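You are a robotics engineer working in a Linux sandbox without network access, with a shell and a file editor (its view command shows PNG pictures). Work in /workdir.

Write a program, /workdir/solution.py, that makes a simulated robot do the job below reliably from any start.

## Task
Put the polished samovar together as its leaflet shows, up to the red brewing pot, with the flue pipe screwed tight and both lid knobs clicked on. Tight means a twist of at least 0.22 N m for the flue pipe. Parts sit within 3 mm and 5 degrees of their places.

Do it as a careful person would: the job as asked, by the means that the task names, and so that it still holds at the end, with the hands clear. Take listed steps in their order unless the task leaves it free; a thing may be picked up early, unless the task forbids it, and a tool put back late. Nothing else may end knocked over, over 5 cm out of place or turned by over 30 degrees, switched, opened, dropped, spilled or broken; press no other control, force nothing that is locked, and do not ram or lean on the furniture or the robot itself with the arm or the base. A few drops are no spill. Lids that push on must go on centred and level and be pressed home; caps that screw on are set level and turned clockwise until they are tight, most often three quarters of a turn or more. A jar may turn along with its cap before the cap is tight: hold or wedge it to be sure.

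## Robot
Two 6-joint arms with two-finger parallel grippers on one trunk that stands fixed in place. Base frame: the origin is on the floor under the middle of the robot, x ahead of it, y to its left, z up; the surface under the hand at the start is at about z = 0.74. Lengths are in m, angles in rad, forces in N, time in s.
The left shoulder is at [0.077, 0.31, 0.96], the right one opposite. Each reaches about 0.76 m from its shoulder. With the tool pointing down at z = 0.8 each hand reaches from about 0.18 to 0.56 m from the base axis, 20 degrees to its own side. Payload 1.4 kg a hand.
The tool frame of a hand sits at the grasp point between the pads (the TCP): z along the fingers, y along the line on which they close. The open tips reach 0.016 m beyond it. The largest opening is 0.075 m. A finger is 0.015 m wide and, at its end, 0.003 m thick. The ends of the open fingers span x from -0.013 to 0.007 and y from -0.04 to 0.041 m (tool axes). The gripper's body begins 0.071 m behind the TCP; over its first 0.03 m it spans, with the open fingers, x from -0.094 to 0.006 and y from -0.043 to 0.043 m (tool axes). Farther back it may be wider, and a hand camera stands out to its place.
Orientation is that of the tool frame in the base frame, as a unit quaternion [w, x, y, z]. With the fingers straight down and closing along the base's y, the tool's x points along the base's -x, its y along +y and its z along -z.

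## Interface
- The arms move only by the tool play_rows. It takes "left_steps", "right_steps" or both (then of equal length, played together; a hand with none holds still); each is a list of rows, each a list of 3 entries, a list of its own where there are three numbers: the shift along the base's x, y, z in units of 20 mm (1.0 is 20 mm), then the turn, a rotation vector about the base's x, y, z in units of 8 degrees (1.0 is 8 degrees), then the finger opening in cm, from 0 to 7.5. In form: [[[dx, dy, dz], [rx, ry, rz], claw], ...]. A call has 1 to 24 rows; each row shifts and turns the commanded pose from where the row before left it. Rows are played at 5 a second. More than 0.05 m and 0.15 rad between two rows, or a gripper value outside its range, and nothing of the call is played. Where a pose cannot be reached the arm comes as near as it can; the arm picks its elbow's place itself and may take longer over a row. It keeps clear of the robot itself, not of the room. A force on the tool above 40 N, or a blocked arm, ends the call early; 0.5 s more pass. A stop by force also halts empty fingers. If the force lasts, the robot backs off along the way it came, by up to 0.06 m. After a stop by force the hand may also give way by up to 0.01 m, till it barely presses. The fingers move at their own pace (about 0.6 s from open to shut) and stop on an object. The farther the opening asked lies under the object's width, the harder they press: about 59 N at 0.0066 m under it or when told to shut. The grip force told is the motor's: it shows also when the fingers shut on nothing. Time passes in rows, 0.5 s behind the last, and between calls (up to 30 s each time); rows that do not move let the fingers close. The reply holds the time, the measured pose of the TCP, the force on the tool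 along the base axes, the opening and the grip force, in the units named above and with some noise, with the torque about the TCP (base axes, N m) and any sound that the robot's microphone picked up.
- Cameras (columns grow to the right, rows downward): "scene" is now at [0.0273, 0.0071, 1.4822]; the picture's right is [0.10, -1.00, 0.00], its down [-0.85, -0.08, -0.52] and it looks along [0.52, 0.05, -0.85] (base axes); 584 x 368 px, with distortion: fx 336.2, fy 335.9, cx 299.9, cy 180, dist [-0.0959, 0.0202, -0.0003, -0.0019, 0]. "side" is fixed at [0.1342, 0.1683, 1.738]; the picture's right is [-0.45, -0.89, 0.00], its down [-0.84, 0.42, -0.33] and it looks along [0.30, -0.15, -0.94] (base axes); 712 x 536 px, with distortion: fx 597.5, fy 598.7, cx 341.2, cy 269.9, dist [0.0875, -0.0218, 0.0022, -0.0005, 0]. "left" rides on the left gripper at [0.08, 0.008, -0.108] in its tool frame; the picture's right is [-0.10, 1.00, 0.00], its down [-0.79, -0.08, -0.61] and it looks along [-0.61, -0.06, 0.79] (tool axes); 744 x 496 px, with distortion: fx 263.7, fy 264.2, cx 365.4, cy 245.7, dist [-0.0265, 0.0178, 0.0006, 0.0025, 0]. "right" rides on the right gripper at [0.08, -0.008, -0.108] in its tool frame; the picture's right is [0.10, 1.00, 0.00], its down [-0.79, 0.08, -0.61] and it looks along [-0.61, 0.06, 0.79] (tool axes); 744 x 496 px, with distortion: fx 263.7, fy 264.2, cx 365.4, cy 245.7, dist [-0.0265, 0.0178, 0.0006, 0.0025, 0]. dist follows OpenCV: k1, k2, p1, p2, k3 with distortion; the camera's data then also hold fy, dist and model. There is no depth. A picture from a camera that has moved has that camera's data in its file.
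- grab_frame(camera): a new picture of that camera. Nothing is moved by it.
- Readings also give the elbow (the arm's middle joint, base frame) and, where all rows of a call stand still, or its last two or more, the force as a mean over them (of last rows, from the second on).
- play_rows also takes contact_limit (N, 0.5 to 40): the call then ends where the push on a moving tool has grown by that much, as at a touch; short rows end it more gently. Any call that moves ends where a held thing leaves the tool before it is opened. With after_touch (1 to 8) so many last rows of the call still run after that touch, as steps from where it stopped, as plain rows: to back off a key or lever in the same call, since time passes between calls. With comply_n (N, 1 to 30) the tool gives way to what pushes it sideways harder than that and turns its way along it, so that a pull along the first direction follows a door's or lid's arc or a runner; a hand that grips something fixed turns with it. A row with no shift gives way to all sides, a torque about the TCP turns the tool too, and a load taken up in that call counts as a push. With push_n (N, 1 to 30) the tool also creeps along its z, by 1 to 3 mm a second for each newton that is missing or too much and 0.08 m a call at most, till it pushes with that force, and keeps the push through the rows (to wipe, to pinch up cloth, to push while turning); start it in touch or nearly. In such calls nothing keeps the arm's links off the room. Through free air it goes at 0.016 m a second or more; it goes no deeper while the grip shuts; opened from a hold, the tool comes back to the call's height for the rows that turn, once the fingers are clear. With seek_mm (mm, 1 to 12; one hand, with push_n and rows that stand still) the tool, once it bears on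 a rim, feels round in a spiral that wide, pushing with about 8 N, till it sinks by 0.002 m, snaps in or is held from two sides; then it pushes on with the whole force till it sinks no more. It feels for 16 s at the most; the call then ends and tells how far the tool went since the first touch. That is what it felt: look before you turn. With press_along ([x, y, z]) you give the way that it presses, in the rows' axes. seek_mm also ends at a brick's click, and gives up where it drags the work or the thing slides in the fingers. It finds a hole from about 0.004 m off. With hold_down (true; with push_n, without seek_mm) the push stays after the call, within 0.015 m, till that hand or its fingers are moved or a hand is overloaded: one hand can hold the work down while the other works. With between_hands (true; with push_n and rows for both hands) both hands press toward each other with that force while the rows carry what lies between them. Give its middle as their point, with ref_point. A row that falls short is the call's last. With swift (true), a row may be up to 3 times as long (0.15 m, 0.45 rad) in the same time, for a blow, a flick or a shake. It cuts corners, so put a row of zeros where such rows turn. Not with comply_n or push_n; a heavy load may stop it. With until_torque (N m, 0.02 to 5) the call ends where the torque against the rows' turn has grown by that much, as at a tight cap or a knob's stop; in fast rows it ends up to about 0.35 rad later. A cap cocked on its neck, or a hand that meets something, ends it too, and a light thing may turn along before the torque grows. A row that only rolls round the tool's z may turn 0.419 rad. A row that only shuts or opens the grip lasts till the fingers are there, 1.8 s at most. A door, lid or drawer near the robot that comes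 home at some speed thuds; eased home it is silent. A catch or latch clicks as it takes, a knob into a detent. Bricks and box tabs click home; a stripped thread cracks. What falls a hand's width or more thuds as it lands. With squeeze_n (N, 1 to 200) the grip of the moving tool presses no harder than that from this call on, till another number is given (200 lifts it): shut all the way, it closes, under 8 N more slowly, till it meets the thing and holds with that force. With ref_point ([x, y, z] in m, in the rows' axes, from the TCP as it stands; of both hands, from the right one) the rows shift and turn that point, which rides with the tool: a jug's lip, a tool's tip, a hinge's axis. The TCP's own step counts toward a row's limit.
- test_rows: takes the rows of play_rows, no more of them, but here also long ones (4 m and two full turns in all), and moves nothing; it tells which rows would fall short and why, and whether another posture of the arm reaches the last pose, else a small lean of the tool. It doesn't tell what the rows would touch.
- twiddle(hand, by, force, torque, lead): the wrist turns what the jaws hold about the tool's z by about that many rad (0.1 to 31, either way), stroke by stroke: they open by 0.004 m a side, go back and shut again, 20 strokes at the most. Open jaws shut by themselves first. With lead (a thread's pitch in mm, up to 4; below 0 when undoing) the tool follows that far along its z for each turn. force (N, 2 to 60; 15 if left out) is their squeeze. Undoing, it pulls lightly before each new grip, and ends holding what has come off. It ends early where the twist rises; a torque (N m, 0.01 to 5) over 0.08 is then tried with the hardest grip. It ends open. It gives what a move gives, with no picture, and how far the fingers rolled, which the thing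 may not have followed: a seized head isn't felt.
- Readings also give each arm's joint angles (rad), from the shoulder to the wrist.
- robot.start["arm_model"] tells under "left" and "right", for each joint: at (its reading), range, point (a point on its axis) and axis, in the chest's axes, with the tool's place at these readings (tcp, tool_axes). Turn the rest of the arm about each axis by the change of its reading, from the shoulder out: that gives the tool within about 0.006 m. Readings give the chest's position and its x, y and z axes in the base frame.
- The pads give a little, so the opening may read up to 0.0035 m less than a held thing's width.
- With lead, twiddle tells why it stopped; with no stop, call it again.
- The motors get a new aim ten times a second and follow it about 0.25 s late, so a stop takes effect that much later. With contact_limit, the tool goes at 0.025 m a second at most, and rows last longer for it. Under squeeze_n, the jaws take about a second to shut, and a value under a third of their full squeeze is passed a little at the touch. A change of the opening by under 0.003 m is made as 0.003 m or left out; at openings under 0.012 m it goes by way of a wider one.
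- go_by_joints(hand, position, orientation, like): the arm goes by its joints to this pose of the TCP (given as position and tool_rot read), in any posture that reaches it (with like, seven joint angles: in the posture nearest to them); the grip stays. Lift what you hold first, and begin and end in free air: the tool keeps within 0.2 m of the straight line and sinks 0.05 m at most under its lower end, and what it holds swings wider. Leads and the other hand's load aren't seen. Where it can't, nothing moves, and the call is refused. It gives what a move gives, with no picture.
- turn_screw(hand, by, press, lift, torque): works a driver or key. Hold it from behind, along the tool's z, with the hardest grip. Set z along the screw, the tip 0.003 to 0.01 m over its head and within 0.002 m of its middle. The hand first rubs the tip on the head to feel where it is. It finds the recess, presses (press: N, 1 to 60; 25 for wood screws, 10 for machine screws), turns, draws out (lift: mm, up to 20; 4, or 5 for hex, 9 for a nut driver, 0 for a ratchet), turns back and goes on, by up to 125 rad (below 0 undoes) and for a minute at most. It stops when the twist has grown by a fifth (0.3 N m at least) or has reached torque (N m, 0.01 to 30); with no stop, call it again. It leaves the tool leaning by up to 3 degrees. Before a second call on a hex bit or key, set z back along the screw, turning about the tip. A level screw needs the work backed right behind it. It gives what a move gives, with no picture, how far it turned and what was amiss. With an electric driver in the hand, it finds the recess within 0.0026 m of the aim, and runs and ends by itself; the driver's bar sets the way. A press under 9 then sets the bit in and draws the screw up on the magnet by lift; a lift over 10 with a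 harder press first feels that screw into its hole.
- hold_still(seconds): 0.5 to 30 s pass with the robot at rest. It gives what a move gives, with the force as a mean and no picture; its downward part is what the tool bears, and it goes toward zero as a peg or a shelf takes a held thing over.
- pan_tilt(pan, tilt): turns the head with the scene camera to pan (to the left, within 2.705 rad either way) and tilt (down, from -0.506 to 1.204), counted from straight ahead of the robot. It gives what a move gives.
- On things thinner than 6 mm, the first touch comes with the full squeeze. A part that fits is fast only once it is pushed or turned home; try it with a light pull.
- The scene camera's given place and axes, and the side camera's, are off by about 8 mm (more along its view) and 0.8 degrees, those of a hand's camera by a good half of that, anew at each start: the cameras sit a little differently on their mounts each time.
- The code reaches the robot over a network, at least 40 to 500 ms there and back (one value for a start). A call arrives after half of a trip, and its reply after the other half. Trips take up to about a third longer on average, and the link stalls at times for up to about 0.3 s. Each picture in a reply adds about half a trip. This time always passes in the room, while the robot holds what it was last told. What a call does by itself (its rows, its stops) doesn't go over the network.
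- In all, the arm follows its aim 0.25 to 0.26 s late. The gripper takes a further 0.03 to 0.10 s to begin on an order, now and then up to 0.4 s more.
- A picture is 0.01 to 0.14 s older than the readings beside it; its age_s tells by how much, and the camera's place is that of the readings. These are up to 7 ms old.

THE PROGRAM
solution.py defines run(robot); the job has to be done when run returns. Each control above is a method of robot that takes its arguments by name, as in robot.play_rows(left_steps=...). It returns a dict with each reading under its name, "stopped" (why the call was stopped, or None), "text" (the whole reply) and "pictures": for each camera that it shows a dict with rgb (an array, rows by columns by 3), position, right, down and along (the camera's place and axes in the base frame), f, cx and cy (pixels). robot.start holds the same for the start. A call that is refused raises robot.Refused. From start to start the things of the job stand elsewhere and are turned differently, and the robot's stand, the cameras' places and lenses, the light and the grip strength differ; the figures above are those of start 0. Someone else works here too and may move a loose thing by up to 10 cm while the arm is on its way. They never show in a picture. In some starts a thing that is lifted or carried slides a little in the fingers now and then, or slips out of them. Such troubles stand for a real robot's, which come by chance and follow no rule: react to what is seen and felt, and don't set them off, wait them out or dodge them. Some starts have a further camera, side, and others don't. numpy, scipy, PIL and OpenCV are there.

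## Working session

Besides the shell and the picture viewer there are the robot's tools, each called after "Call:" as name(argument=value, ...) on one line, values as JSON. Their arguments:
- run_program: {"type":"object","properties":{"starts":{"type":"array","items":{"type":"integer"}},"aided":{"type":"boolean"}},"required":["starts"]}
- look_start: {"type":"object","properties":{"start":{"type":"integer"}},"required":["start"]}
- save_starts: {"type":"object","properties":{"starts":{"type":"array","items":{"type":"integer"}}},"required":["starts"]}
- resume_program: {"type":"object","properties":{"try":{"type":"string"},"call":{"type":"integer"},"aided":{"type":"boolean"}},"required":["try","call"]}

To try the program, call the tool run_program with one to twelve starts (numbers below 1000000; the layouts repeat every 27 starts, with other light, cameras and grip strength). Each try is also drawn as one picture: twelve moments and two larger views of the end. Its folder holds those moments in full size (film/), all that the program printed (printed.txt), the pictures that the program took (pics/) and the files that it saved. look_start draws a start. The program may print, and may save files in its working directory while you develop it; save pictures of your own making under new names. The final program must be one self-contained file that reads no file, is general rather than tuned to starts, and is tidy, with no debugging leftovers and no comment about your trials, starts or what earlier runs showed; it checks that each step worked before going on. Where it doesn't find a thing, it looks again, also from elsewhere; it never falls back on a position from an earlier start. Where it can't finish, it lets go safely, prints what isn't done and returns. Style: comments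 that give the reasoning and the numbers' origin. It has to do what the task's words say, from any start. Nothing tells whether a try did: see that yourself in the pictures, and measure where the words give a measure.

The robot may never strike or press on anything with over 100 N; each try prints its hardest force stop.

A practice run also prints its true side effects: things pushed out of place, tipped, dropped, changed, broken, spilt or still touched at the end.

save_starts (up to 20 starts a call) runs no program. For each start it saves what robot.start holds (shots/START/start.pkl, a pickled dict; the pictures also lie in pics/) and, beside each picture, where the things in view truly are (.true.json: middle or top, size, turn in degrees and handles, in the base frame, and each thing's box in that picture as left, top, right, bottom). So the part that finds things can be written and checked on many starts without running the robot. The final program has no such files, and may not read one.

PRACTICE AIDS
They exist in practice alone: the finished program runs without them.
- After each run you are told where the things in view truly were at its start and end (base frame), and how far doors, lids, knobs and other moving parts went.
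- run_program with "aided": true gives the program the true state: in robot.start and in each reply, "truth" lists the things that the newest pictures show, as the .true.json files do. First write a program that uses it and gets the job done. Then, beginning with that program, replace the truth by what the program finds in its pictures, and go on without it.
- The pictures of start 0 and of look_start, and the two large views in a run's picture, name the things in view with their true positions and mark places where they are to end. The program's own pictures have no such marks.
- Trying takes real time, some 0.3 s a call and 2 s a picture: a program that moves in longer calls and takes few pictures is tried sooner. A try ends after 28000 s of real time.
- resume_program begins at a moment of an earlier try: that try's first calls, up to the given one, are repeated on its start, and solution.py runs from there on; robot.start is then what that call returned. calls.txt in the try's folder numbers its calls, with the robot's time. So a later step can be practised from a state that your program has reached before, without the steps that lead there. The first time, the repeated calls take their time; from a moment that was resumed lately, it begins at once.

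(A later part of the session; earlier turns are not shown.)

```bash
cd /workdir && cat src/h_parts.py src/i_space.py
```

```text
# ----------------------------------------------------------------------------
# The parts, and the ways in which each can be held
# ----------------------------------------------------------------------------

TURNS = 24  # directions round a part's axis that are tried
PAD = np.array([-1, 0, 7]) * MM  # the middle of a fingertip's pad, in the tool's frame
TIP_CORNERS = np.array([[6.4, 0, 15.4], [-5, 0, 15.4]]) * MM


def turned(T, steps):
    return T @ pose(rot_z(2 * np.pi * steps / TURNS))


class Grip:
    """A way of holding a part; lengths in mm, angles in degrees. The fingers close along the part's y
    and are tilted about it by `tilt`, camera down. On a part that stands their tips end at `height`.
    On one that lies they cross its axis at `height` and end `past` beyond it. `sides` are the steps
    by which the grip may be turned round the part; fingers that come `askew` turn the part as they shut."""

    def __init__(self, tilt, width, opening, height, past=None, aside=0, sides=range(TURNS), askew=0, cost=0,
                 axes=np.eye(3), firm=True):
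        rot = rot_y(-tilt * DEG) @ DOWN
        corners = (TIP_CORNERS - PAD) @ rot.T / MM
        pad = ((0, aside, height - corners[:, 2].min()) if past is None
               else (np.sign(tilt) * (past - (np.sign(tilt) * corners[:, 0]).max()), aside, height))
        self.tools = [turned(pose(), side) @ pose(axes) @ pose(rot, np.array(pad) * MM - rot @ PAD) for side in sides]
        self.askew, self.firm = pose(rot_z(askew * DEG)), firm
        self.width, self.opening, self.cost = width * MM, opening * MM, cost + abs(askew) / 12


def grips(*size, tilts=(-30, -15, 0, 12, 24, 34, 41, 47, 52), **options):
    return [Grip(tilt, *size, **options) for tilt in tilts]


ACROSS = (0, TURNS // 2)
NEARLY_ACROSS = [side + step for side in ACROSS for step in range(-3, 4)]
ALONG = [square + tilt for square in (-90, 90) for tilt in (-35, -18, 0, 15, 28, 38, 43, 47)]
PIPE_END = Grip(0, 34, 56, 112)


@dataclasses.dataclass(eq=False)
class Kind:
    name: str
    shape: Shape
    kg: float = 0
    fold: int = TURNS  # how often it looks the same in a full turn
    grips: list = ()
    rests: tuple = (0,)  # the tilts about its x (degrees) in which it can lie on the table, the usual one first
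    mix_ups: list = (pose(),)  # the ways round that are hard to tell apart from afar

    def on_table(self, T, x=0.0, y=0.0):
        """The pose, turned as T, in which it rests on the table with its middle at (x, y)."""
        middle, lowest = apply(T, self.shape.centre), apply(T, self.shape.skin)[:, 2].min()
        return shifted(T, [x - middle[0], y - middle[1], TABLE_Z - lowest])

    def at_rest(self, T):
        """The pose nearest to T in which it rests on the table."""
        tilt = min(self.rests, key=lambda rest: abs(rest * DEG - angle_between(T[:3, 2], EZ)))
        axis = rot_z(bearing(T[:, 2])) @ rot_y(tilt * DEG) @ EZ
        return self.on_table(pose(swing(T[:3, 2], axis) @ T[:3, :3]), *apply(T, self.shape.centre)[:2])

    def ways_to_lie(self, rest):
        """Poses on the table, turned by steps that move its far end by about 15 mm."""
        T = self.on_table(pose(rot_x(rest * DEG)))
        if rest % 180 == 0 and self.fold == TURNS or self in (FOOT, LID):  # their pads and pins hardly show
            return [T]
        span = 0.9 if self is LEAFLET else 2 * np.pi / (1 if rest else self.fold)
        reach = length(apply(T, self.shape.skin)[:, :2]).max()
        return [pose(rot_z(yaw)) @ T for yaw in np.linspace(-span / 2, span / 2, int(span * reach / 0.018) + 4, False)]

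    def alike(self, T):
        """The poses that cannot be told from T."""
        ends = (T, T @ pose(rot_x(np.pi))) if self is HANDLE else (T,)
        return [turned(end, steps) for end in ends for steps in range(0, TURNS, TURNS // self.fold)]


def spins(span, step):
    return [pose(rot_z(angle * DEG)) for angle in np.arange(0, span, step)]


FOOT = Kind("foot", foot_shape(), 1.0, 4, grips(9.4, 35, 50), mix_ups=spins(90, 7.5))  # by its stud
RING = Kind("vent ring", ring_shape(), 0.04, TURNS, grips(54, 75, 5))
URN = Kind("urn", urn_shape(), 0.38, 1, [  # by its wall, away from the brackets
    grip for aside in (-58, 58) for grip in grips(4.5, 30, 90, tilts=(0, 15, 30), aside=aside, sides=NEARLY_ACROSS)],
    mix_ups=spins(360, 180))
PIPE = Kind("flue pipe", pipe_shape(), 0.13, TURNS, grips(34, 48, 112, past=7, tilts=(45, 58, 70, 82)) + [
    grip for height in (24, 68, 112) for grip in grips(34, 44, height, past=6, tilts=ALONG, cost=abs(height - 68) / 80)],
    (90, 0), [pose(), pose(rot_x(np.pi), 136 * MM * EZ)])
HANDLE = Kind("handle", handle_shape(), 0.01, TURNS, [  # by its middle, or by the ends of its pins
    *grips(17, 26, 0, past=6, tilts=ALONG),
    *(Grip(0, 54, 66, -6.5, axes=rot_x(way * np.pi / 2), cost=1.5) for way in (-1, 1))], (90,))
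KEY = Kind("tap key", key_shape(), 0.02, 2, [  # by the faces of its bow or, too loosely to put it in, by its edges
    *(grip for askew in (0, -15, 15, -30, 30) for grip in grips(4.5, 34, 28, sides=ACROSS, askew=askew)),
    *grips(31.4, 48, 27, sides=(5, 6, 7, 17, 18, 19), cost=2, firm=False)], mix_ups=spins(180, 20))
LID = Kind("lid", lid_shape(), 0.13, 2, grips(44, 58, 18), mix_ups=spins(180, 7.5))  # by its collar
KNOB = Kind("lid knob", knob_shape(), 0.005, TURNS, grips(18, 30, 3.5))
CROWN = Kind("crown", crown_shape(), 0.05, TURNS, grips(60, 75, 12))
POT = Kind("brewing pot", pot_shape(), 0.1, 1, grips(72, 75, 18, sides=NEARLY_ACROSS), mix_ups=spins(360, 180))
CAP = Kind("brewing pot lid", cap_shape(), 0.02, TURNS, grips(15, 34, 16))  # by its knob
HOLDER = Kind("polishing holder", holder_shape(), fold=1)
LEAFLET = Kind("leaflet", leaflet_shape(), fold=1)


class Thing(Body):
    def __init__(self, world, kind):
        super().__init__(world, None, pose(), np.zeros(6), kind.shape)
        world.things.append(self)
        self.kind = kind
        self.found = False
        self.first_place = None
        self.strayed = False  # it has been lost, and may lie in any way
        self.examined = False  # from close by, since it was last found
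        self.seat = None  # where it has been put in

    def __str__(self):
        return "the " + self.kind.name

    def set_found(self, found):
        self.examined, self.seat = False, None
        self.strayed |= not found
        for thing in self.group():
            thing.found = found

    def middle(self):
        return apply(self.pose(), self.shape.centre)

    def skin(self):
        return apply(self.pose(), self.shape.skin)

    def group(self):
        """Itself and all that it carries, the largest first."""
        return sorted((thing for thing in self.world.things if thing.rides_on(self)), key=lambda t: -t.shape.radius)


# ----------------------------------------------------------------------------
# Keeping clear of things, and finding a way between them
# ----------------------------------------------------------------------------

REACH_SLACK = 0.07  # rad kept from the joints' ends, for friction, load and corrections
WAY_CLEARANCE = 20 * MM  # a moving hand trails its command by 10 mm and more
TIGHTEST = 2.6 * MM  # skins that cross have points nearer than this


@functools.cache
def hand_balls(opening):
    """Points on a hand, and a margin for each that grows with its distance from the tips."""
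    points = np.vstack([PALM.skin, CAMERA_STALK.skin]
                       + [shape.skin + sign * opening / 2 * EY for sign, shape in FINGERS.items()])
    points = np.vstack([thinned(points[(low < points[:, 2]) & (points[:, 2] <= high)], cell * MM)
                        for low, high, cell in ((-0.008, 1, 4), (-0.04, -0.008, 9), (-1, -0.04, 17))])
    return np.column_stack([points, np.minimum(0.07 * (0.0154 - points[:, 2]), 8 * MM)])


@functools.cache
def limb_balls():
    return [(joint, np.column_stack([np.linspace(a, b, int(length(np.subtract(b, a)) / 25) + 2)]) * MM, r * MM)
            for joint, a, b, r in LIMBS if joint > 1]


class Space:
    """What one arm has to keep clear of, as a cloud of points."""

    def __init__(self, arm, but=(), also=(), other_arm=True):
        self.arm = arm
        clouds = [TRUNK.skin, *also] + [thing.skin() for thing in arm.world.things
                                        if thing.found and thing not in but and thing is not arm.held]
        for other in arm.world.arms:
            if other_arm and other is not arm:
                clouds += [apply(T, shape.skin) for shape, T in other.shapes()]
        self.tree = cKDTree(np.vstack(clouds + arm.world.clutter), balanced_tree=False, compact_nodes=False)

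    def gaps(self, q, opening, within, load=None):
        """Clearance of each point of the arm, and of the thing `load` in its hand, up to `within`."""
        frames, hand = self.arm.frames_at(q), hand_balls(round(opening, 3))
        groups = [(apply(frames[-1], hand[:, :3]), hand[:, 3])]
        groups += [(apply(frames[joint], points), radius) for joint, points, radius in limb_balls()]
        if load:
            groups.append((apply(frames[-1] @ load.local, load.shape.coarse_skin), 0))
        gaps = [np.minimum(self.tree.query(points, distance_upper_bound=within + np.max(margin))[0],
                           points[:, 2] - TABLE_Z + 1 * MM) - margin for points, margin in groups]
        return np.minimum(np.concatenate(gaps), within)

    def gap(self, q):
        arm = self.arm
        return self.gaps(q, arm.width if arm.held else arm.opening, 40 * MM, arm.held).min()

    def detours(self, ends):
        """Postures to try on the way: first some above its two ends, then ever wilder mixes of those."""
        arm, known = self.arm, list(ends)
        # Higher up, the hand may have to draw back, or to lean back about what it holds.
        for up, (back, lean), q in itertools.product((0.04, 0.1, 0.18), ((0, 0), (0.07, 0), (0.03, 0.45)), ends):
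            T, (out, across, _) = arm.frames_at(q)[-1], rot_z(q[0]).T
            pivot = pose(at=(T @ arm.held.local if arm.held else T)[:3, 3])
            above = arm.posture(shifted(pivot, up * EZ - back * out) @ pose(rot_of(-lean * across)) @ inverse(pivot) @ T)
            if slack(above) > REACH_SLACK:
                known.append(above)
                yield above
        dice = np.random.default_rng(0)
        for wildness in np.linspace(0.1, 0.5, 400):
            one, other = dice.choice(known, 2)
            yield np.clip(dice.normal(one + (other - one) * dice.random(6).round(), wildness),
                          JOINT_LOW + REACH_SLACK, JOINT_HIGH - REACH_SLACK)

    def way_to(self, goal):
        """Postures that lead the arm to `goal`, if any. A tree of clear legs grows from each end till they meet."""
        ends = [self.arm.q, goal]
        # The ends lie near things, so less room is asked for there.
        at_ends = np.array([min(gap, 0.6 * gap) - 1.5 * MM for gap in map(self.gap, ends)])

        def toward(start, end):
            """The last clear posture on the straight way from `start` to `end`."""
            whole, done, last = sweep(end - start), 0, start
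            while done < whole:
                q = start + (end - start) * done / whole
                need = min(clearance, *(at_ends + 0.08 * sweep(ends - q)))
                if (spare := self.gap(q) - need) < 0:
                    return last
                done, last = done + spare + max(need, 6 * MM), q
            return end

        def nearest(tree, q):
            return min(tree, key=lambda way: sweep(way[-1] - q))

        for clearance in (WAY_CLEARANCE, WAY_CLEARANCE / 3):
            trees = [[end] for end in ends[:1]], [[end] for end in ends[1:]]
            for aim, k in itertools.product([goal, *self.detours(ends)], (0, 1)):
                branch = nearest(trees[k], aim)
                if sweep((q := toward(branch[-1], aim)) - branch[-1]) < 10 * MM and q is not goal:
                    continue
                trees[k].append(branch := branch + [q])
                other = nearest(trees[1 - k], q)
                if toward(q, other[-1]) is other[-1]:
                    rest, way = (branch + other[::-1])[::1 - 2 * k], []
                    while len(rest) > 1:  # leaves out the corners that can be cut
                        rest = rest[next(i for i in range(len(rest) - 1, 0, -1)
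                                         if i == 1 or toward(rest[0], rest[i]) is rest[i]):]
                        way.append(rest[0])
                    return way


def sweep(change):
    """About how far (m) the farthest point of an arm moves when its joints change by so much."""
    return length(change * [0.55, 0.55, 0.4, 0.3, 0.22, 0.16])


# ----------------------------------------------------------------------------
# Choosing the hand and the grip for a move
# ----------------------------------------------------------------------------

HOVER = 40 * MM  # from this far above a hand takes its first look


def way_in(tool):
    """The fingers come from as nearly above as they can without sweeping sideways."""
    return unit(EZ - tool[2, 1] * tool[:3, 1])


def workable(tool):
    """The fingers point downward, and close along a line that is not too steep."""
    return tool[2, 2] < 0 and abs(tool[2, 1]) < 0.55


def effort(space, tool, opening, rise):
    """How awkward it is to work with the tool at this pose, and to rise from it."""
    low = space.arm.posture(tool)
    if slack(low) < REACH_SLACK:
        return np.inf
    high = space.arm.posture(shifted(tool, rise * way_in(tool)))
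    if slack(high) < REACH_SLACK:
        return np.inf
    gaps = space.gaps(low, opening, 20 * MM)
    for q in (high, (low + high) / 2):
        if gaps.min() > TIGHTEST:
            gaps = np.minimum(gaps, space.gaps(q, opening, 20 * MM))
    if gaps.min() <= TIGHTEST:
        return np.inf
    # A nearly straight elbow magnifies the motors' jitter; a leaning hand sees less well and
    # meets the part askew.
    return (np.square(1 - gaps / (20 * MM)).sum() / 25 + 3 * ramp(min(low[2], high[2]), 1.3, 0.6) ** 2
            + ramp(min(slack(low), slack(high)), 0.4, REACH_SLACK) + 0.1 * low[5] ** 2
            + 2 * (1 + tool[2, 2]) + 6 * abs(tool[2, 1]))


@dataclasses.dataclass
class Move:
    cost: float = np.inf
    arm: Arm = None
    grip: Grip = None
    tool: np.ndarray = None  # in the thing's frame
    goal: np.ndarray = None

    def __bool__(self):
        return self.arm is not None


class Planner:
    """Weighs the ways of moving one thing."""

    def __init__(self, thing, grips=None, but=(), also=()):
        self.thing, self.grips = thing, grips or thing.kind.grips
        self.spaces = {arm: Space(arm, [thing, *but], also, other_arm=False) for arm in thing.world.arms}
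        self.efforts = {}

    def effort(self, arm, tool, opening, rise):
        key = arm, (tool + 1e-7).round(4).tobytes(), opening, rise
        if key not in self.efforts:
            self.efforts[key] = effort(self.spaces[arm], tool, opening, rise)
        return self.efforts[key]

    def picks(self, start=None):
        """The ways of picking the thing up from the pose `start`, or from where it is, best first."""
        if start is None:
            start, arm = self.thing.pose(), self.thing.parent
            if arm in self.spaces:
                return [Move(0, arm, arm.grip, inverse(self.thing.local))]
        picks = [Move(grip.cost + self.effort(arm, T, grip.opening, HOVER), arm, grip, tool)
                 for grip in self.grips for tool, T in zip(grip.tools, start @ grip.askew @ grip.tools)
                 if workable(T) for arm in self.spaces]
        return sorted((pick for pick in picks if pick.cost < np.inf), key=lambda pick: pick.cost)

    def pick_cost(self, start=None):
        return min((pick.cost for pick in self.picks(start)), default=np.inf)

    def best(self, picks, goals, rise=HOVER):
        """The easiest move that begins with one of `picks` and ends at one of the poses `goals`."""
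        best = Move()
        for pick, goal in itertools.product(picks, goals):
            if pick.cost > best.cost - 0.05:
                break
            if workable(T := goal @ pick.tool):
                cost = pick.cost + self.effort(pick.arm, T, pick.grip.opening, rise)
                if cost < best.cost:
                    best = dataclasses.replace(pick, cost=cost, goal=goal)
        return best


# ----------------------------------------------------------------------------
# Choosing where a hand's camera looks from
# ----------------------------------------------------------------------------

STANCES = [(abs(lean - 10) / 120 + (roll / 130) ** 2, rot_y(-lean * DEG) @ DOWN @ rot_z(roll * DEG))
           for lean in (-15, 10, 35, 60) for roll in range(-100, 101, 25)]


def viewpoint(arms, thing, T, slant, unlike=(), blocking=(), lowest=0):
    """The arm and the tool's pose that best show `thing` at T: from `slant` rad off its axis, and from another
    side than the cameras at the places `unlike`. The arm keeps off the placed shapes `blocking` and above `lowest`."""
    middle, options = apply(T, thing.shape.centre), []
    costs, rots = map(np.array, zip(*STANCES))
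    for azimuth, elevation in itertools.product(range(0, 360, 18), (24, 36, 50, 66)):
        way = rot_z(azimuth * DEG) @ rot_y(-elevation * DEG) @ EX
        cost = (((np.arccos(abs(way @ T[:3, 2])) - slant) / (22 * DEG)) ** 2
                + sum(4 * max(way @ unit(place - middle), 0) ** 2 for place in unlike))
        for arm, distance in itertools.product(arms, (0.19, 0.24, 0.3, 0.37)):
            eye = middle + (distance + 0.4 * thing.shape.radius) * way
            facing = rot_z(bearing(eye - shoulder(arm.side))) @ rots
            right, down, ahead = (-way @ facing @ arm.mount[:3, :3]).T
            # The lower part of the picture shows the hand itself.
            for k in np.flatnonzero((np.abs(right) < 0.9 * ahead) & (np.abs(down + 0.2 * ahead) < 0.42 * ahead)):
                options.append((cost + distance / 0.1 + costs[k], arm, facing[k], eye))

    marks = apply(T, thing.shape.coarse_skin[::len(thing.shape.coarse_skin) // 50 + 1])
    placed = [(other.shape, other.pose()) for other in thing.world.things if other.found and other is not thing]
    placed += [(TRUNK, pose()), *blocking]
    clouds = [apply(at, shape.skin) for shape, at in [(thing.shape, T), *blocking]]
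    spaces = {arm: Space(arm, also=clouds, other_arm=False) for arm in arms}
    best = np.inf, None, None
    for cost, arm, rot, eye in sorted(options, key=lambda option: option[0]):
        if cost > best[0] - 0.3:
            break
        q = arm.posture(tool := pose(rot, eye - rot @ arm.mount[:3, 3]))
        if slack(q) > REACH_SLACK and tool[2, 3] > lowest and spaces[arm].gaps(q, arm.opening, 36 * MM).min() > 35 * MM:
            hidden = cast(eye, unit(marks - eye), placed + arm.shapes(q, stalk=False))[0] < length(marks - eye) - 3 * MM
            best = min(best, (cost + 5 * hidden.mean(), arm, tool), key=lambda option: option[0])
    return best[1:]
```

```bash
cd /workdir && cat src/j_a_search.py src/j_eyes.py src/l_survey.py
```

```text
# ----------------------------------------------------------------------------
# Finding things on the table
# ----------------------------------------------------------------------------

CELL = 5 * MM
GRID = np.moveaxis(np.mgrid[0.1:1.0:CELL, -0.6:0.95:CELL], 0, -1)  # all that the arms can reach, and the leaflet


class Search:
    """A search of one picture for things that are missing."""

    def __init__(self, world, picture):
        self.world, self.picture = world, picture
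        self.unexplained = np.ones(picture.size[::-1], np.float32)
        self.depth = self.unexplained * FAR
        self.pixels = picture.grid(2)
        self.rays = picture.rays(self.pixels + 0.5)
        self.explain(world.placed(picture.camera))

    def explain(self, placed):
        """Takes what these shapes account for, and what they hide, out of the search."""
        camera, (x, y) = self.picture.camera.pose(), self.pixels.T
        t, finish, owner = cast(camera[:3, 3], self.rays @ camera[:3, :3].T, placed)
        explained, depth = np.zeros_like(self.depth), np.full_like(self.depth, FAR)
        explained[y, x] = (owner >= 0) * np.where(finish == HAND, 1, ramp(self.picture.likeness[finish, y, x], 0, 0.5))
        explained[y, x] *= finish != WHITE
        depth[y, x] = t
        self.unexplained *= 1 - cv2.dilate(explained, np.ones((4, 4)))
        self.depth = np.minimum(self.depth, cv2.erode(depth, np.ones((2, 2))))

    def plan_view(self, image, z):
        """The image as laid out on the level z, over GRID."""
        points = apply(inverse(self.picture.camera.pose()), np.dstack([GRID, np.full(GRID.shape[:2], z)]))
        pixels = self.picture.project(points)
        shows = self.picture.holds(pixels) & (points[..., 2] > 0.05) & (length(points) < sampled(self.depth, pixels))
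        return sampled(image, pixels) * shows

    def likely(self, places):
        """Another kit lies along the table, with like knobs. Ours keeps within 0.4 m of its large parts."""
        large = [thing.first_place[1] for thing in self.world.things
                 if thing.first_place is not None and thing.kind in (URN, FOOT, LID, POT)]
        return 1 - 0.8 * ramp(np.abs(places[..., 1] - np.mean(large)), 0.42, 0.55) if len(large) == 4 else 1

    def spots(self, thing):
        """Where `thing` matches the picture's colours: a score and the likeliest poses for each spot."""
        picture, camera = self.picture, self.picture.camera.pose()
        group = [(each.shape, inverse(thing.pose()) @ each.pose()) for each in thing.group()]
        others, mark = self.world.placed(picture.camera), group[0][0].exact[0]
        centre = apply(group[0][1], mark.centre)

        def matches(lies, at, reach):
            """Each way of lying at its best place near `at`: (area explained, score, pose), the best first."""
            found = []
            for T in lies:
                T = shifted(T, np.r_[at - apply(T, centre)[:2], 0])
                spot = apply(inverse(camera) @ T, centre)
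                patch = Patch(picture, camera, [(shape, T @ local) for shape, local in group] + others, len(group))
                shifts = np.mgrid[-1:1:13j, -1:1:13j].reshape(2, -1).T * reach * picture.focal[0] / length(spot)
                scores = patch.scores(picture.likeness, self.unexplained, shifts) * ramp(patch.area, 0, 20)
                ray = picture.rays(picture.project(spot) + shifts[scores.argmax()]) @ camera[:3, :3].T
                T = shifted(T, on_level(camera[:3, 3], ray, apply(T, centre)[2])[0] - apply(T, centre))
                found.append(((scores.max() - 0.2) * patch.area, scores.max(), T))
            return sorted(found, key=lambda match: -match[0])

        # Where to begin: patches of its main finish that are of about its size.
        lies = [T for rest in thing.kind.rests[:None if thing.strayed else 1] for T in thing.kind.ways_to_lie(rest)]
        plan, table = (self.plan_view(image, apply(lies[0], centre)[2]) for image in (
            picture.likeness[mark.finish] * self.unexplained, picture.likeness[[TABLE, WHITE]].max(0)))
        near, round_it, table = (cv2.GaussianBlur(image, (0, 0), share * min(mark.radius, 0.05) / CELL)
                                 for image, share in ((plan, 0.45), (plan, 1.3), (table, 2)))
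        promise = (near - 0.8 * round_it) * ramp(table, -0.3, 0.7) * self.likely(GRID)
        for _ in range(8):
            if promise.max() < 0.04:
                return
            seed = GRID.reshape(-1, 2)[promise.argmax()]
            promise[length(GRID - seed) < 1.3 * mark.radius + 0.01] = 0
            _, score, T = matches(lies[::3], seed, min(mark.radius, 0.03) + 8 * MM)[0]
            if score > 0.2:
                poses, close = [], matches(lies, seed := apply(T, centre)[:2], 10 * MM)
                for *_, T in close:
                    if all(length(change_between(T, other)[3:]) > 25 * DEG for other in poses):
                        poses.append(T)
                promise[length(GRID - seed) < 1.3 * mark.radius] = 0
                yield close[0][1] * self.likely(seed), poses[:3]

    def finds(self, thing):
        """Of the spots, those where its edges fit as well: (merit, trial) for each."""
        world, camera = self.world, self.picture.camera

        def guess(T):
            middle = pose(at=apply(T, thing.shape.centre))
            world.reset(thing, None, T, spread((30, 30, 0.3), (0.2, 0.2, 8)), middle)
            ray = pose(swing(EZ, (middle - camera.pose())[:3, 3] + 1e-9))
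            world.insist(camera, thing, T, spread((2, 2, 999), 999), middle @ ray)
            return 0

        for score, poses in self.spots(thing):
            if score > 0.4:
                for trial in world.trials([self.picture], thing.group()[0], [functools.partial(guess, T) for T in poses])[:1]:
                    if (merit := score + 2 * trial.quality) > 1.8:  # the thing itself scores about 0.85 + 2 * 0.7
                        yield merit, trial

    def find(self, thing):
        finds = list(self.finds(thing))
        # Foot and lid look alike, and so do ring and crown: a spot is left to the one that it suits better.
        for other in self.world.things:
            if not other.found and {thing.kind, other.kind} in ({FOOT, LID}, {RING, CROWN}):
                for rival, its in self.finds(other):
                    finds = [(merit, own) for merit, own in finds
                             if merit > rival or length((own.pose - its.pose)[:2, 3]) > 30 * MM]
        if finds:
            self.world.restore(max(finds, key=lambda find: find[0])[1].state)
            self.world.loosen(thing, spread((1, 1, 0), (0, 0, 3)), pose(at=thing.middle()))
            thing.set_found(True)
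            for each in thing.group():
                each.first_place = each.middle() if each.first_place is None else each.first_place
            self.explain([(each.shape, each.pose()) for each in thing.group()])

    def clutter(self):
        """Points that stand for the colourful things which are no part of the job. From one picture
        they are taken to fill each column that is hidden from the table up, to 0.13 m."""
        colourful = (length(self.picture.looks[..., 1:]) > 0.2) * self.unexplained
        known = cKDTree(np.vstack([thing.skin()[:, :2] for thing in self.world.things if thing.found]))
        filled, layers = known.query(GRID, distance_upper_bound=22 * MM)[0] > 1, []
        for z in TABLE_Z + np.arange(0.004, 0.13, 0.008):
            filled &= self.plan_view(colourful, z) > 0.5
            layers.append(np.insert(GRID[filled], 2, z, axis=1))
        return layers


# ----------------------------------------------------------------------------
# Looking
# ----------------------------------------------------------------------------

GONE = 0.2  # the quality of fit under which a thing is surely not there


class Eyes:
    def __init__(self, robot, world):
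        self.robot, self.world = robot, world
        self.head = Body(world, None, pose())
        self.head_camera = Body(world, self.head, pose(), spread((8, 8, 14), 0.8))
        for arm in world.arms:
            self.see_fingers(arm, Picture(robot.start["pictures"][arm.side], arm.camera))

    def see_fingers(self, arm, picture):
        """The fingers show how the camera sits on its mount."""
        for finger in arm.fingers.values():
            self.world.sight([picture], finger)

    def picture(self, arm=None):
        """A new picture from a hand, or from the head."""
        name, camera = (arm.side, arm.camera) if arm else ("scene", self.head_camera)
        picture = Picture(self.robot.grab_frame(camera=name)["pictures"][name], camera)
        if arm:
            arm.read_pose(picture.told @ inverse(arm.mount))
            arm.renew_play()
            if not arm.held:
                self.see_fingers(arm, picture)
        else:
            self.head.local = picture.told
        return picture

    def take_bearings(self, picture, count, but=()):
        """Places the camera by the `count` things that show best. Gives the quality of each that was tried."""
        eye, qualities = picture.camera.pose()[:3, 3], {}
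        for thing in sorted(self.world.things, key=lambda t: length(t.middle() - eye) / np.sqrt(t.shape.radius)):
            # The leaflet's drawings are known too roughly to go by.
            if count and thing.found and thing not in but and thing.kind is not LEAFLET and isinstance(thing.root(), Thing):
                if (quality := self.world.sight([picture], thing)) is not None:
                    qualities[thing] = quality
                    count -= quality > FITS
        return qualities

    def take_stock(self, picture, within=FAR):
        """Checks all loose things near the camera, and gives up those that are not where they were."""
        things, eye = self.world.things, picture.camera.pose()[:3, 3]
        qualities = self.take_bearings(picture, len(things), [t for t in things if length(t.middle() - eye) > within])
        for thing in things:
            if thing.found and not (thing.seat and thing.parent) and qualities.get(largest := thing.group()[0], 1) < FITS:
                if (self.track([picture], largest, thing) or 0) < FITS and qualities[largest] < GONE:
                    thing.set_found(False)

    def track(self, pictures, seen, moved):
        """Fits the thing `seen`, allowing that `moved` has been pushed a little or has slid in the fingers."""
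        def guess():
            if isinstance(moved.parent, Linkage):
                self.world.loosen(moved, spread((3, 0.7, 5), (2, 5, 2)), moved.parent.pose() @ pose(at=PAD))
            elif moved.parent:
                self.world.loosen(moved, spread(3, 5))
            else:
                self.world.loosen(moved, spread((5, 5, 0.1), (0.1, 0.1, 8)), pose(at=moved.pose()[:3, 3]))
            return 0.05
        return self.world.sight(pictures, seen, [lambda: 0, guess])

    def look(self, arms, thing, under=None):
        """Fits `thing`, and the part `under` it, to new pictures from these hands. Gives the thing's quality."""
        pictures = [self.picture(arm) for arm in arms]
        for picture in pictures:
            self.take_bearings(picture, 2, [thing, under])
        if under:
            self.track(pictures, under, under.root())
        return self.track(pictures, thing, thing)

    def check(self, arms, thing, under=None):
        if (quality := self.look(arms, thing, under)) is not None and quality < CHANCE:
            thing.set_found(False)
            raise Setback(f"{thing} is not where it should be")

    def search(self, arm=None):
        """Takes a picture, and looks in it for all that is missing."""
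        self.take_stock(picture := self.picture(arm))
        search = Search(self.world, picture)
        for thing in self.world.things:
            if not thing.found and (thing.parent is None or thing.parent.found):
                search.find(thing)
        return search

    def tell_turn(self, picture, thing, turns, to_beat=0.0):
        """Tries `thing` changed by each of `turns`. Gives the lead of the one that fits best, in edge points, and
        takes it if that lead is over `to_beat`."""
        def guess(by):
            self.world.turn(thing, by)
            self.world.loosen(thing, spread(0.5, (0, 0, 8)))
            return 0

        seen = thing.group()[0]
        trials = self.world.trials([picture], seen, [functools.partial(guess, by) for by in turns])
        if not trials or trials[0].quality < FITS:
            return 0
        same = seen.kind.alike(trials[0].pose)
        lead = trials[0].evidence - max((trial.evidence for trial in trials if all(
            length(change_between(T, trial.pose)[3:]) > 14 * DEG for T in same)), default=0)
        if lead > to_beat:
            self.world.restore(trials[0].state)
        return lead


# ----------------------------------------------------------------------------
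# Getting to know where everything is
# ----------------------------------------------------------------------------

class Stuck(Exception):
    """The job cannot be finished."""


class Survey(Hands):
    def __init__(self, robot):
        super().__init__(robot)
        # Large things come first: what they explain in a picture cannot be taken for a small one.
        for kind in (LEAFLET, LID, FOOT, URN, POT, HOLDER, CROWN, RING, PIPE, CAP, KEY, KNOB, KNOB):
            Thing(self.world, kind)
        for x in (0, 60):
            fork = pose(rot_x(np.pi / 2), np.array([x, 0, 16.6]) * MM)
            self.world.reset(Thing(self.world, HANDLE), self.the(HOLDER), fork, spread(0.7, 1))
        robot.pan_tilt(pan=0.08, tilt=0.95)  # takes in the table from the trunk to the top of the leaflet

    def the(self, kind):
        return next(thing for thing in self.world.things if thing.kind is kind)

    def missing(self):
        return [thing for thing in self.world.things if not thing.found]

    def go_and_see(self, thing, T, slant, seen_from):
        """Takes a hand to a new view of `thing` at T, and adds it to the places `seen_from`. Gives that hand, if any."""
        tallest = max((min(2 * other.shape.radius, 0.14) for other in self.missing()), default=0)
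        arm, tool = viewpoint([arm for arm in self.arms if not arm.held], thing, T, slant, seen_from,
                              lowest=TABLE_Z + tallest + 50 * MM)
        if arm:
            self.travel(arm, tool)
            seen_from.append(arm.camera.pose()[:3, 3])
        return arm

    def find_all(self, guess=lambda picture, thing: None):
        """Finds what is missing: from the head, then from the hands round its last place, then all over
        the table. `guess` may find it elsewhere than on the table."""
        for arm in self.arms:
            if not arm.held:
                self.park(arm)
        overview = self.eyes.search()
        for arm in self.arms:
            # Till its camera has seen the parts, a hand may be centimetres from where it is read to be.
            if self.world.doubt(None, arm)[3:].max() > 2 * DEG and self.the(URN).found + self.the(FOOT).found:
                self.travel(arm, arm.frames_at(arm.mirrored(OVERLOOK))[-1])
                self.eyes.take_bearings(self.eyes.picture(arm), 99)
        for thing in self.missing():
            seen_from, lying = [], thing.kind.ways_to_lie(thing.kind.rests[0])[0]
            places = [] if thing.first_place is None else [thing.pose(), thing.kind.at_rest(thing.pose())] * 2
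            places += [shifted(lying, [x, y, 0]) for y in (-0.2, 0.1, 0.4) for x in (0.25, 0.55)]
            for T in places:
                if not thing.found and (arm := self.go_and_see(thing, T, 45 * DEG, seen_from)):
                    guess(self.eyes.search(arm).picture, thing)
                    del seen_from[:-2]
            if not thing.found:
                raise Stuck(f"{thing} cannot be found")
        self.world.clutter = overview.clutter()

    def examine(self, thing):
        """Sees from close by which way round `thing` lies and, if it has strayed, whether it lies flat."""
        seen_from, turns = [], thing.kind.mix_ups
        lead = 0 if len(turns) > 1 else np.inf
        if thing.strayed:
            self.world.loosen(thing, spread(4, 6), pose(at=thing.middle()))
        for view in range(3):
            # The foot's pads show only from low down.
            if (lead < 2.5 or thing.strayed and view < 2) and (
                    arm := self.go_and_see(thing, thing.pose(), (66 if thing.kind is FOOT else 40) * DEG, seen_from)):
                self.eyes.take_bearings(picture := self.eyes.picture(arm), 4, [thing])
                self.eyes.track([picture], thing.group()[0], thing)
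                if lead < 2.5:
                    lead = max(lead, self.eyes.tell_turn(picture, thing, turns, lead))
        if thing.strayed and (np.abs(change_between(thing.pose(), thing.kind.at_rest(thing.pose()))) < spread(2.5, 5)).all():
            self.rests(thing)
        thing.examined, thing.strayed = True, False
```

```bash
cd /workdir && cat src/k_work.py
```

```text
# ----------------------------------------------------------------------------
# Picking and placing
# ----------------------------------------------------------------------------

PARKED = np.array([1.3, -0.1, 1.75, 1.2, 0, 0])  # out to the side, clear of the table and of the head's view
OVERLOOK = np.array([-0.5, 0.1, 1.6, 1.2, 0, 0])  # high over the middle of the table


def clearing(tool, thing):
    """How far the tool has to rise for its fingertips to be just above the thing."""
    return (thing.skin() @ way_in(tool)).max() - (apply(tool, TIP_CORNERS) @ way_in(tool)).min() + 6 * MM


class Hands:
    def __init__(self, robot):
        self.robot, self.world = robot, World()
        self.arms = [Arm(robot, self.world, side) for side in SIDES]
        self.eyes = Eyes(robot, self.world)
        self.busy = []  # the arm at work, and the other if it is watching

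    def other(self, arm):
        return next(each for each in self.arms if each is not arm)

    def go(self, arm, posture):
        if slack(posture) < 0 or not (way := Space(arm).way_to(posture)):
            raise Setback(f"the {arm.side} arm finds no way")
        arm.follow(way, 25 * MM if arm.held else 35 * MM)

    def park(self, arm):
        if np.abs(arm.q - arm.mirrored(PARKED)).max() > 0.15:
            self.go(arm, arm.mirrored(PARKED))

    def travel(self, arm, T):
        self.park(self.other(arm))
        self.busy = [arm]
        self.go(arm, arm.posture(T))

    def watch(self, thing, T, tools):
        """One camera is unsure of distance. So the other hand looks at `thing`, at T, from another side,
        where it is out of the way of a hand that works at the poses `tools`."""
        arm, other = self.busy[0], self.other(self.busy[0])
        blocking = [item for tool in tools for item in arm.shapes(arm.posture(tool))]
        _, view = viewpoint([other], thing, T, 55 * DEG, [arm.camera.pose()[:3, 3]], blocking)
        if view is not None and (way := Space(other).way_to(other.posture(view))):
            other.follow(way, 35 * MM)
            self.busy = [arm, other]

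    def grasp(self, thing, move):
        arm, grip = move.arm, move.grip

        def tool(height):
            T = thing.pose() @ grip.askew @ move.tool
            return shifted(T, height * way_in(T))

        # The fingers take their new opening at once, so they must have room for that where they are.
        space = Space(arm)
        if min(space.gaps(arm.q, each, 6 * MM).min() for each in np.linspace(arm.opening, grip.opening, 6)) < 5 * MM:
            self.park(arm)
        arm.opening, clear = grip.opening, clearing(tool(0), thing)
        self.travel(arm, tool(max(HOVER, clear)))
        self.world.loosen(thing, spread((0.7, 0.7, 0), (0, 0, 1)), pose(at=thing.middle()))
        self.eyes.take_stock(self.eyes.picture(arm), within=0.33)
        if not all(each.found for each in self.world.things):
            raise Setback("something has been moved")
        for _ in range(3):
            arm.settle(tool(clear), within=1.2 * MM, tries=3)
            self.eyes.check([arm], thing)
            if length((tool(clear) - arm.pose())[:2, 3]) < 2 * MM:
                break
        arm.settle(tool(0), within=1 * MM, tries=3)
        arm.set_opening(max(grip.width - 10 * MM, 0), step=8 * MM)
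        if abs(arm.width + 1 * MM - grip.width) > 3 * MM:
            arm.set_opening(grip.opening)
            thing.examined = False
            raise Setback(f"the fingers have not got hold of {thing}")
        self.take_hold(arm, thing, grip)
        thing.local = thing.local @ grip.askew

    def pick(self, thing, move):
        """Takes `thing`, unless it is in the hand already, and lifts it clear."""
        if move.arm.held is not thing:
            self.grasp(thing, move)
            self.rise(move.arm, HOVER)
            self.eyes.look([move.arm], thing)

    def take_hold(self, arm, thing, grip):
        self.world.attach(thing, arm)
        self.world.loosen(thing, spread((0.4, 1.5, 0.4), (2.5, 1, 2.5)), arm.pose() @ pose(at=PAD))
        arm.held, arm.grip, arm.load, arm.opening = thing, grip, thing.kind.kg, 0

    def let_go(self, arm, parent):
        thing = arm.held
        self.world.attach(thing, parent)
        self.world.loosen(thing, spread(1, 2))
        arm.held, arm.load = None, 0.0
        arm.follow([arm.q], 5 * MM)  # without the load the arm would spring up
        arm.opening = arm.width
        arm.set_opening(arm.grip.opening, step=15 * MM)

    def rise(self, arm, by):
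        """Lifts the hand, as far as it has room."""
        for share in (1, 0.85, 0.7, 0.4):
            T = shifted(arm.pose(), share * by * way_in(arm.pose()))
            if slack(arm.posture(T)) > 0.02:
                return arm.glide(T)

    def leave(self, arm, under=None, fast=False):
        """Lets go of the held thing, draws back, and sees that it has stayed, unless it is `fast`."""
        thing = arm.held
        self.let_go(arm, under)
        if under:
            self.world.loosen(under.root(), spread((0.5, 0.5, 0), (0, 0, 0.5)))
        else:
            self.rests(thing)
        self.rise(arm, max(HOVER, clearing(arm.pose(), thing) + 6 * MM))
        (self.eyes.look if fast else self.eyes.check)(self.busy, thing, under)

    def rests(self, thing):
        """Takes it as known that `thing` rests on the table."""
        level = pose(at=thing.middle())
        self.world.loosen(thing, spread((0, 0, 2), (2, 2, 0)), level)
        self.world.insist(None, thing, thing.kind.at_rest(thing.pose()), spread((999, 999, 0.3), (0.2, 0.2, 999)), level)

    def lower(self, arm, goal, under=None, entry=0.0, proud=0.0):
        """Brings the held thing down to the pose `goal()`, on the part `under` or on the table. It meets
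        that part `entry` m above this pose, and comes to rest `proud` m above it."""
        thing = arm.held

        def tool(height, aside=0, steps=0):
            return shifted(turned(goal(), steps), height * EZ + aside) @ inverse(thing.local)

        def miss():
            return (thing.pose() - goal())[:3, 3]

        self.travel(arm, tool(entry + 20 * MM))
        swept = [tool(0, 0, steps) for steps in range(0, TURNS, 2 if arm.grip is PIPE_END else TURNS)]
        self.watch(thing, shifted(goal(), entry * EZ),
                   [arm.pose()] + [T for T in swept + [tool(55 * MM)] if slack(arm.posture(T)) > 0])
        self.eyes.look(self.busy, thing, under)
        for attempt in range(7):
            aside = min(attempt, 1) * 1.3 * MM * rot_z(2.4 * attempt) @ EX
            for _ in range(4):
                arm.settle(tool(entry + 5 * MM, aside), within=0.6 * MM if under else 3 * MM)
                self.eyes.look(self.busy, thing, under)
                if length((miss() - aside)[:2]) < 0.8 * MM or not under:
                    break
            # The arm is soft, so a step that is blocked presses with a few newtons only.
            height, last = miss()[2], FAR
            while height > proud + 0.8 * MM and last - height > 1.5 * MM:
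                arm.glide(tool(max(height - 7 * MM, proud - 1.5 * MM), aside), pace=3 * MM)
                height, last = miss()[2], height
            arm.bear_down(3)
            if miss()[2] > proud + 2 * MM:
                self.world.loosen(thing, spread(1, 1.5))
                self.eyes.look(self.busy, thing, under)
            if miss()[2] < proud + (2.5 if under else 8) * MM:
                return
        raise Setback(f"{thing} does not go in")

    def click_on(self, arm):
        """Presses a knob ever harder till it is heard to snap. Push fits take up to 25 N."""
        for push in range(8, 33, 4):
            if "snap" not in self.world.heard:
                arm.bear_down(push)
        arm.bear_down(2)
        return "snap" in self.world.heard

    def screw_tight(self, arm, goal, under):
        """Turns the pipe clockwise, stroke by stroke, till its twist is well over the 0.22 N m asked for."""
        pipe, twists = arm.held, [0.07]  # the wrist's own friction, in N m, which the median will tell better

        def rolled(T, angle):
            axis = pose(at=goal()[:3, 3])
            return axis @ pose(rot_z(angle)) @ inverse(axis) @ T

        # Pushing down starts the thread. Once the twist rises, a harder push keeps the foot from
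        # turning on the table; if it turns even so, the twist that it keeps up has to do.
        stiff = strained = 0
        for _ in range(12):
            T = arm.pose()
            while slack(arm.posture(T := rolled(T, -0.07 if stiff else -0.3))) > REACH_SLACK:
                T[2, 3] = arm.pose()[2, 3]
                arm.glide(T, push=24 if stiff else 7)
                twist = arm.reply[arm.side + "_moment"][2]
                twists += [twist] * (twist < 0.2)
                twist -= np.median(twists)
                stiff = 4 if twist > 0.12 else max(stiff - 1, 0)
                strained += twist > 0.27
                if twist > 0.38 or strained > 5:
                    return arm.bear_down(2)
            self.let_go(arm, under)
            back = [arm.pose()]
            while slack(arm.posture(T := rolled(back[-1], 0.15))) > REACH_SLACK:
                back.append(T)
            arm.follow([arm.posture(T) for T in back], 10 * MM)
            self.world.loosen(under, spread((1, 1, 0), (0, 0, 1)))
            self.eyes.look(self.busy, pipe, under.group()[0])
            turn = bearing(back[-1][:, 0]) - bearing(arm.grip.tools[0][:, 0])
            arm.settle(pose(rot_z(turn), np.r_[goal()[:2, 3], pipe.pose()[2, 3]]) @ arm.grip.tools[0], within=1 * MM)
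            arm.set_opening(0)
            self.take_hold(arm, pipe, arm.grip)
        raise Setback("the flue pipe does not get tight")
```

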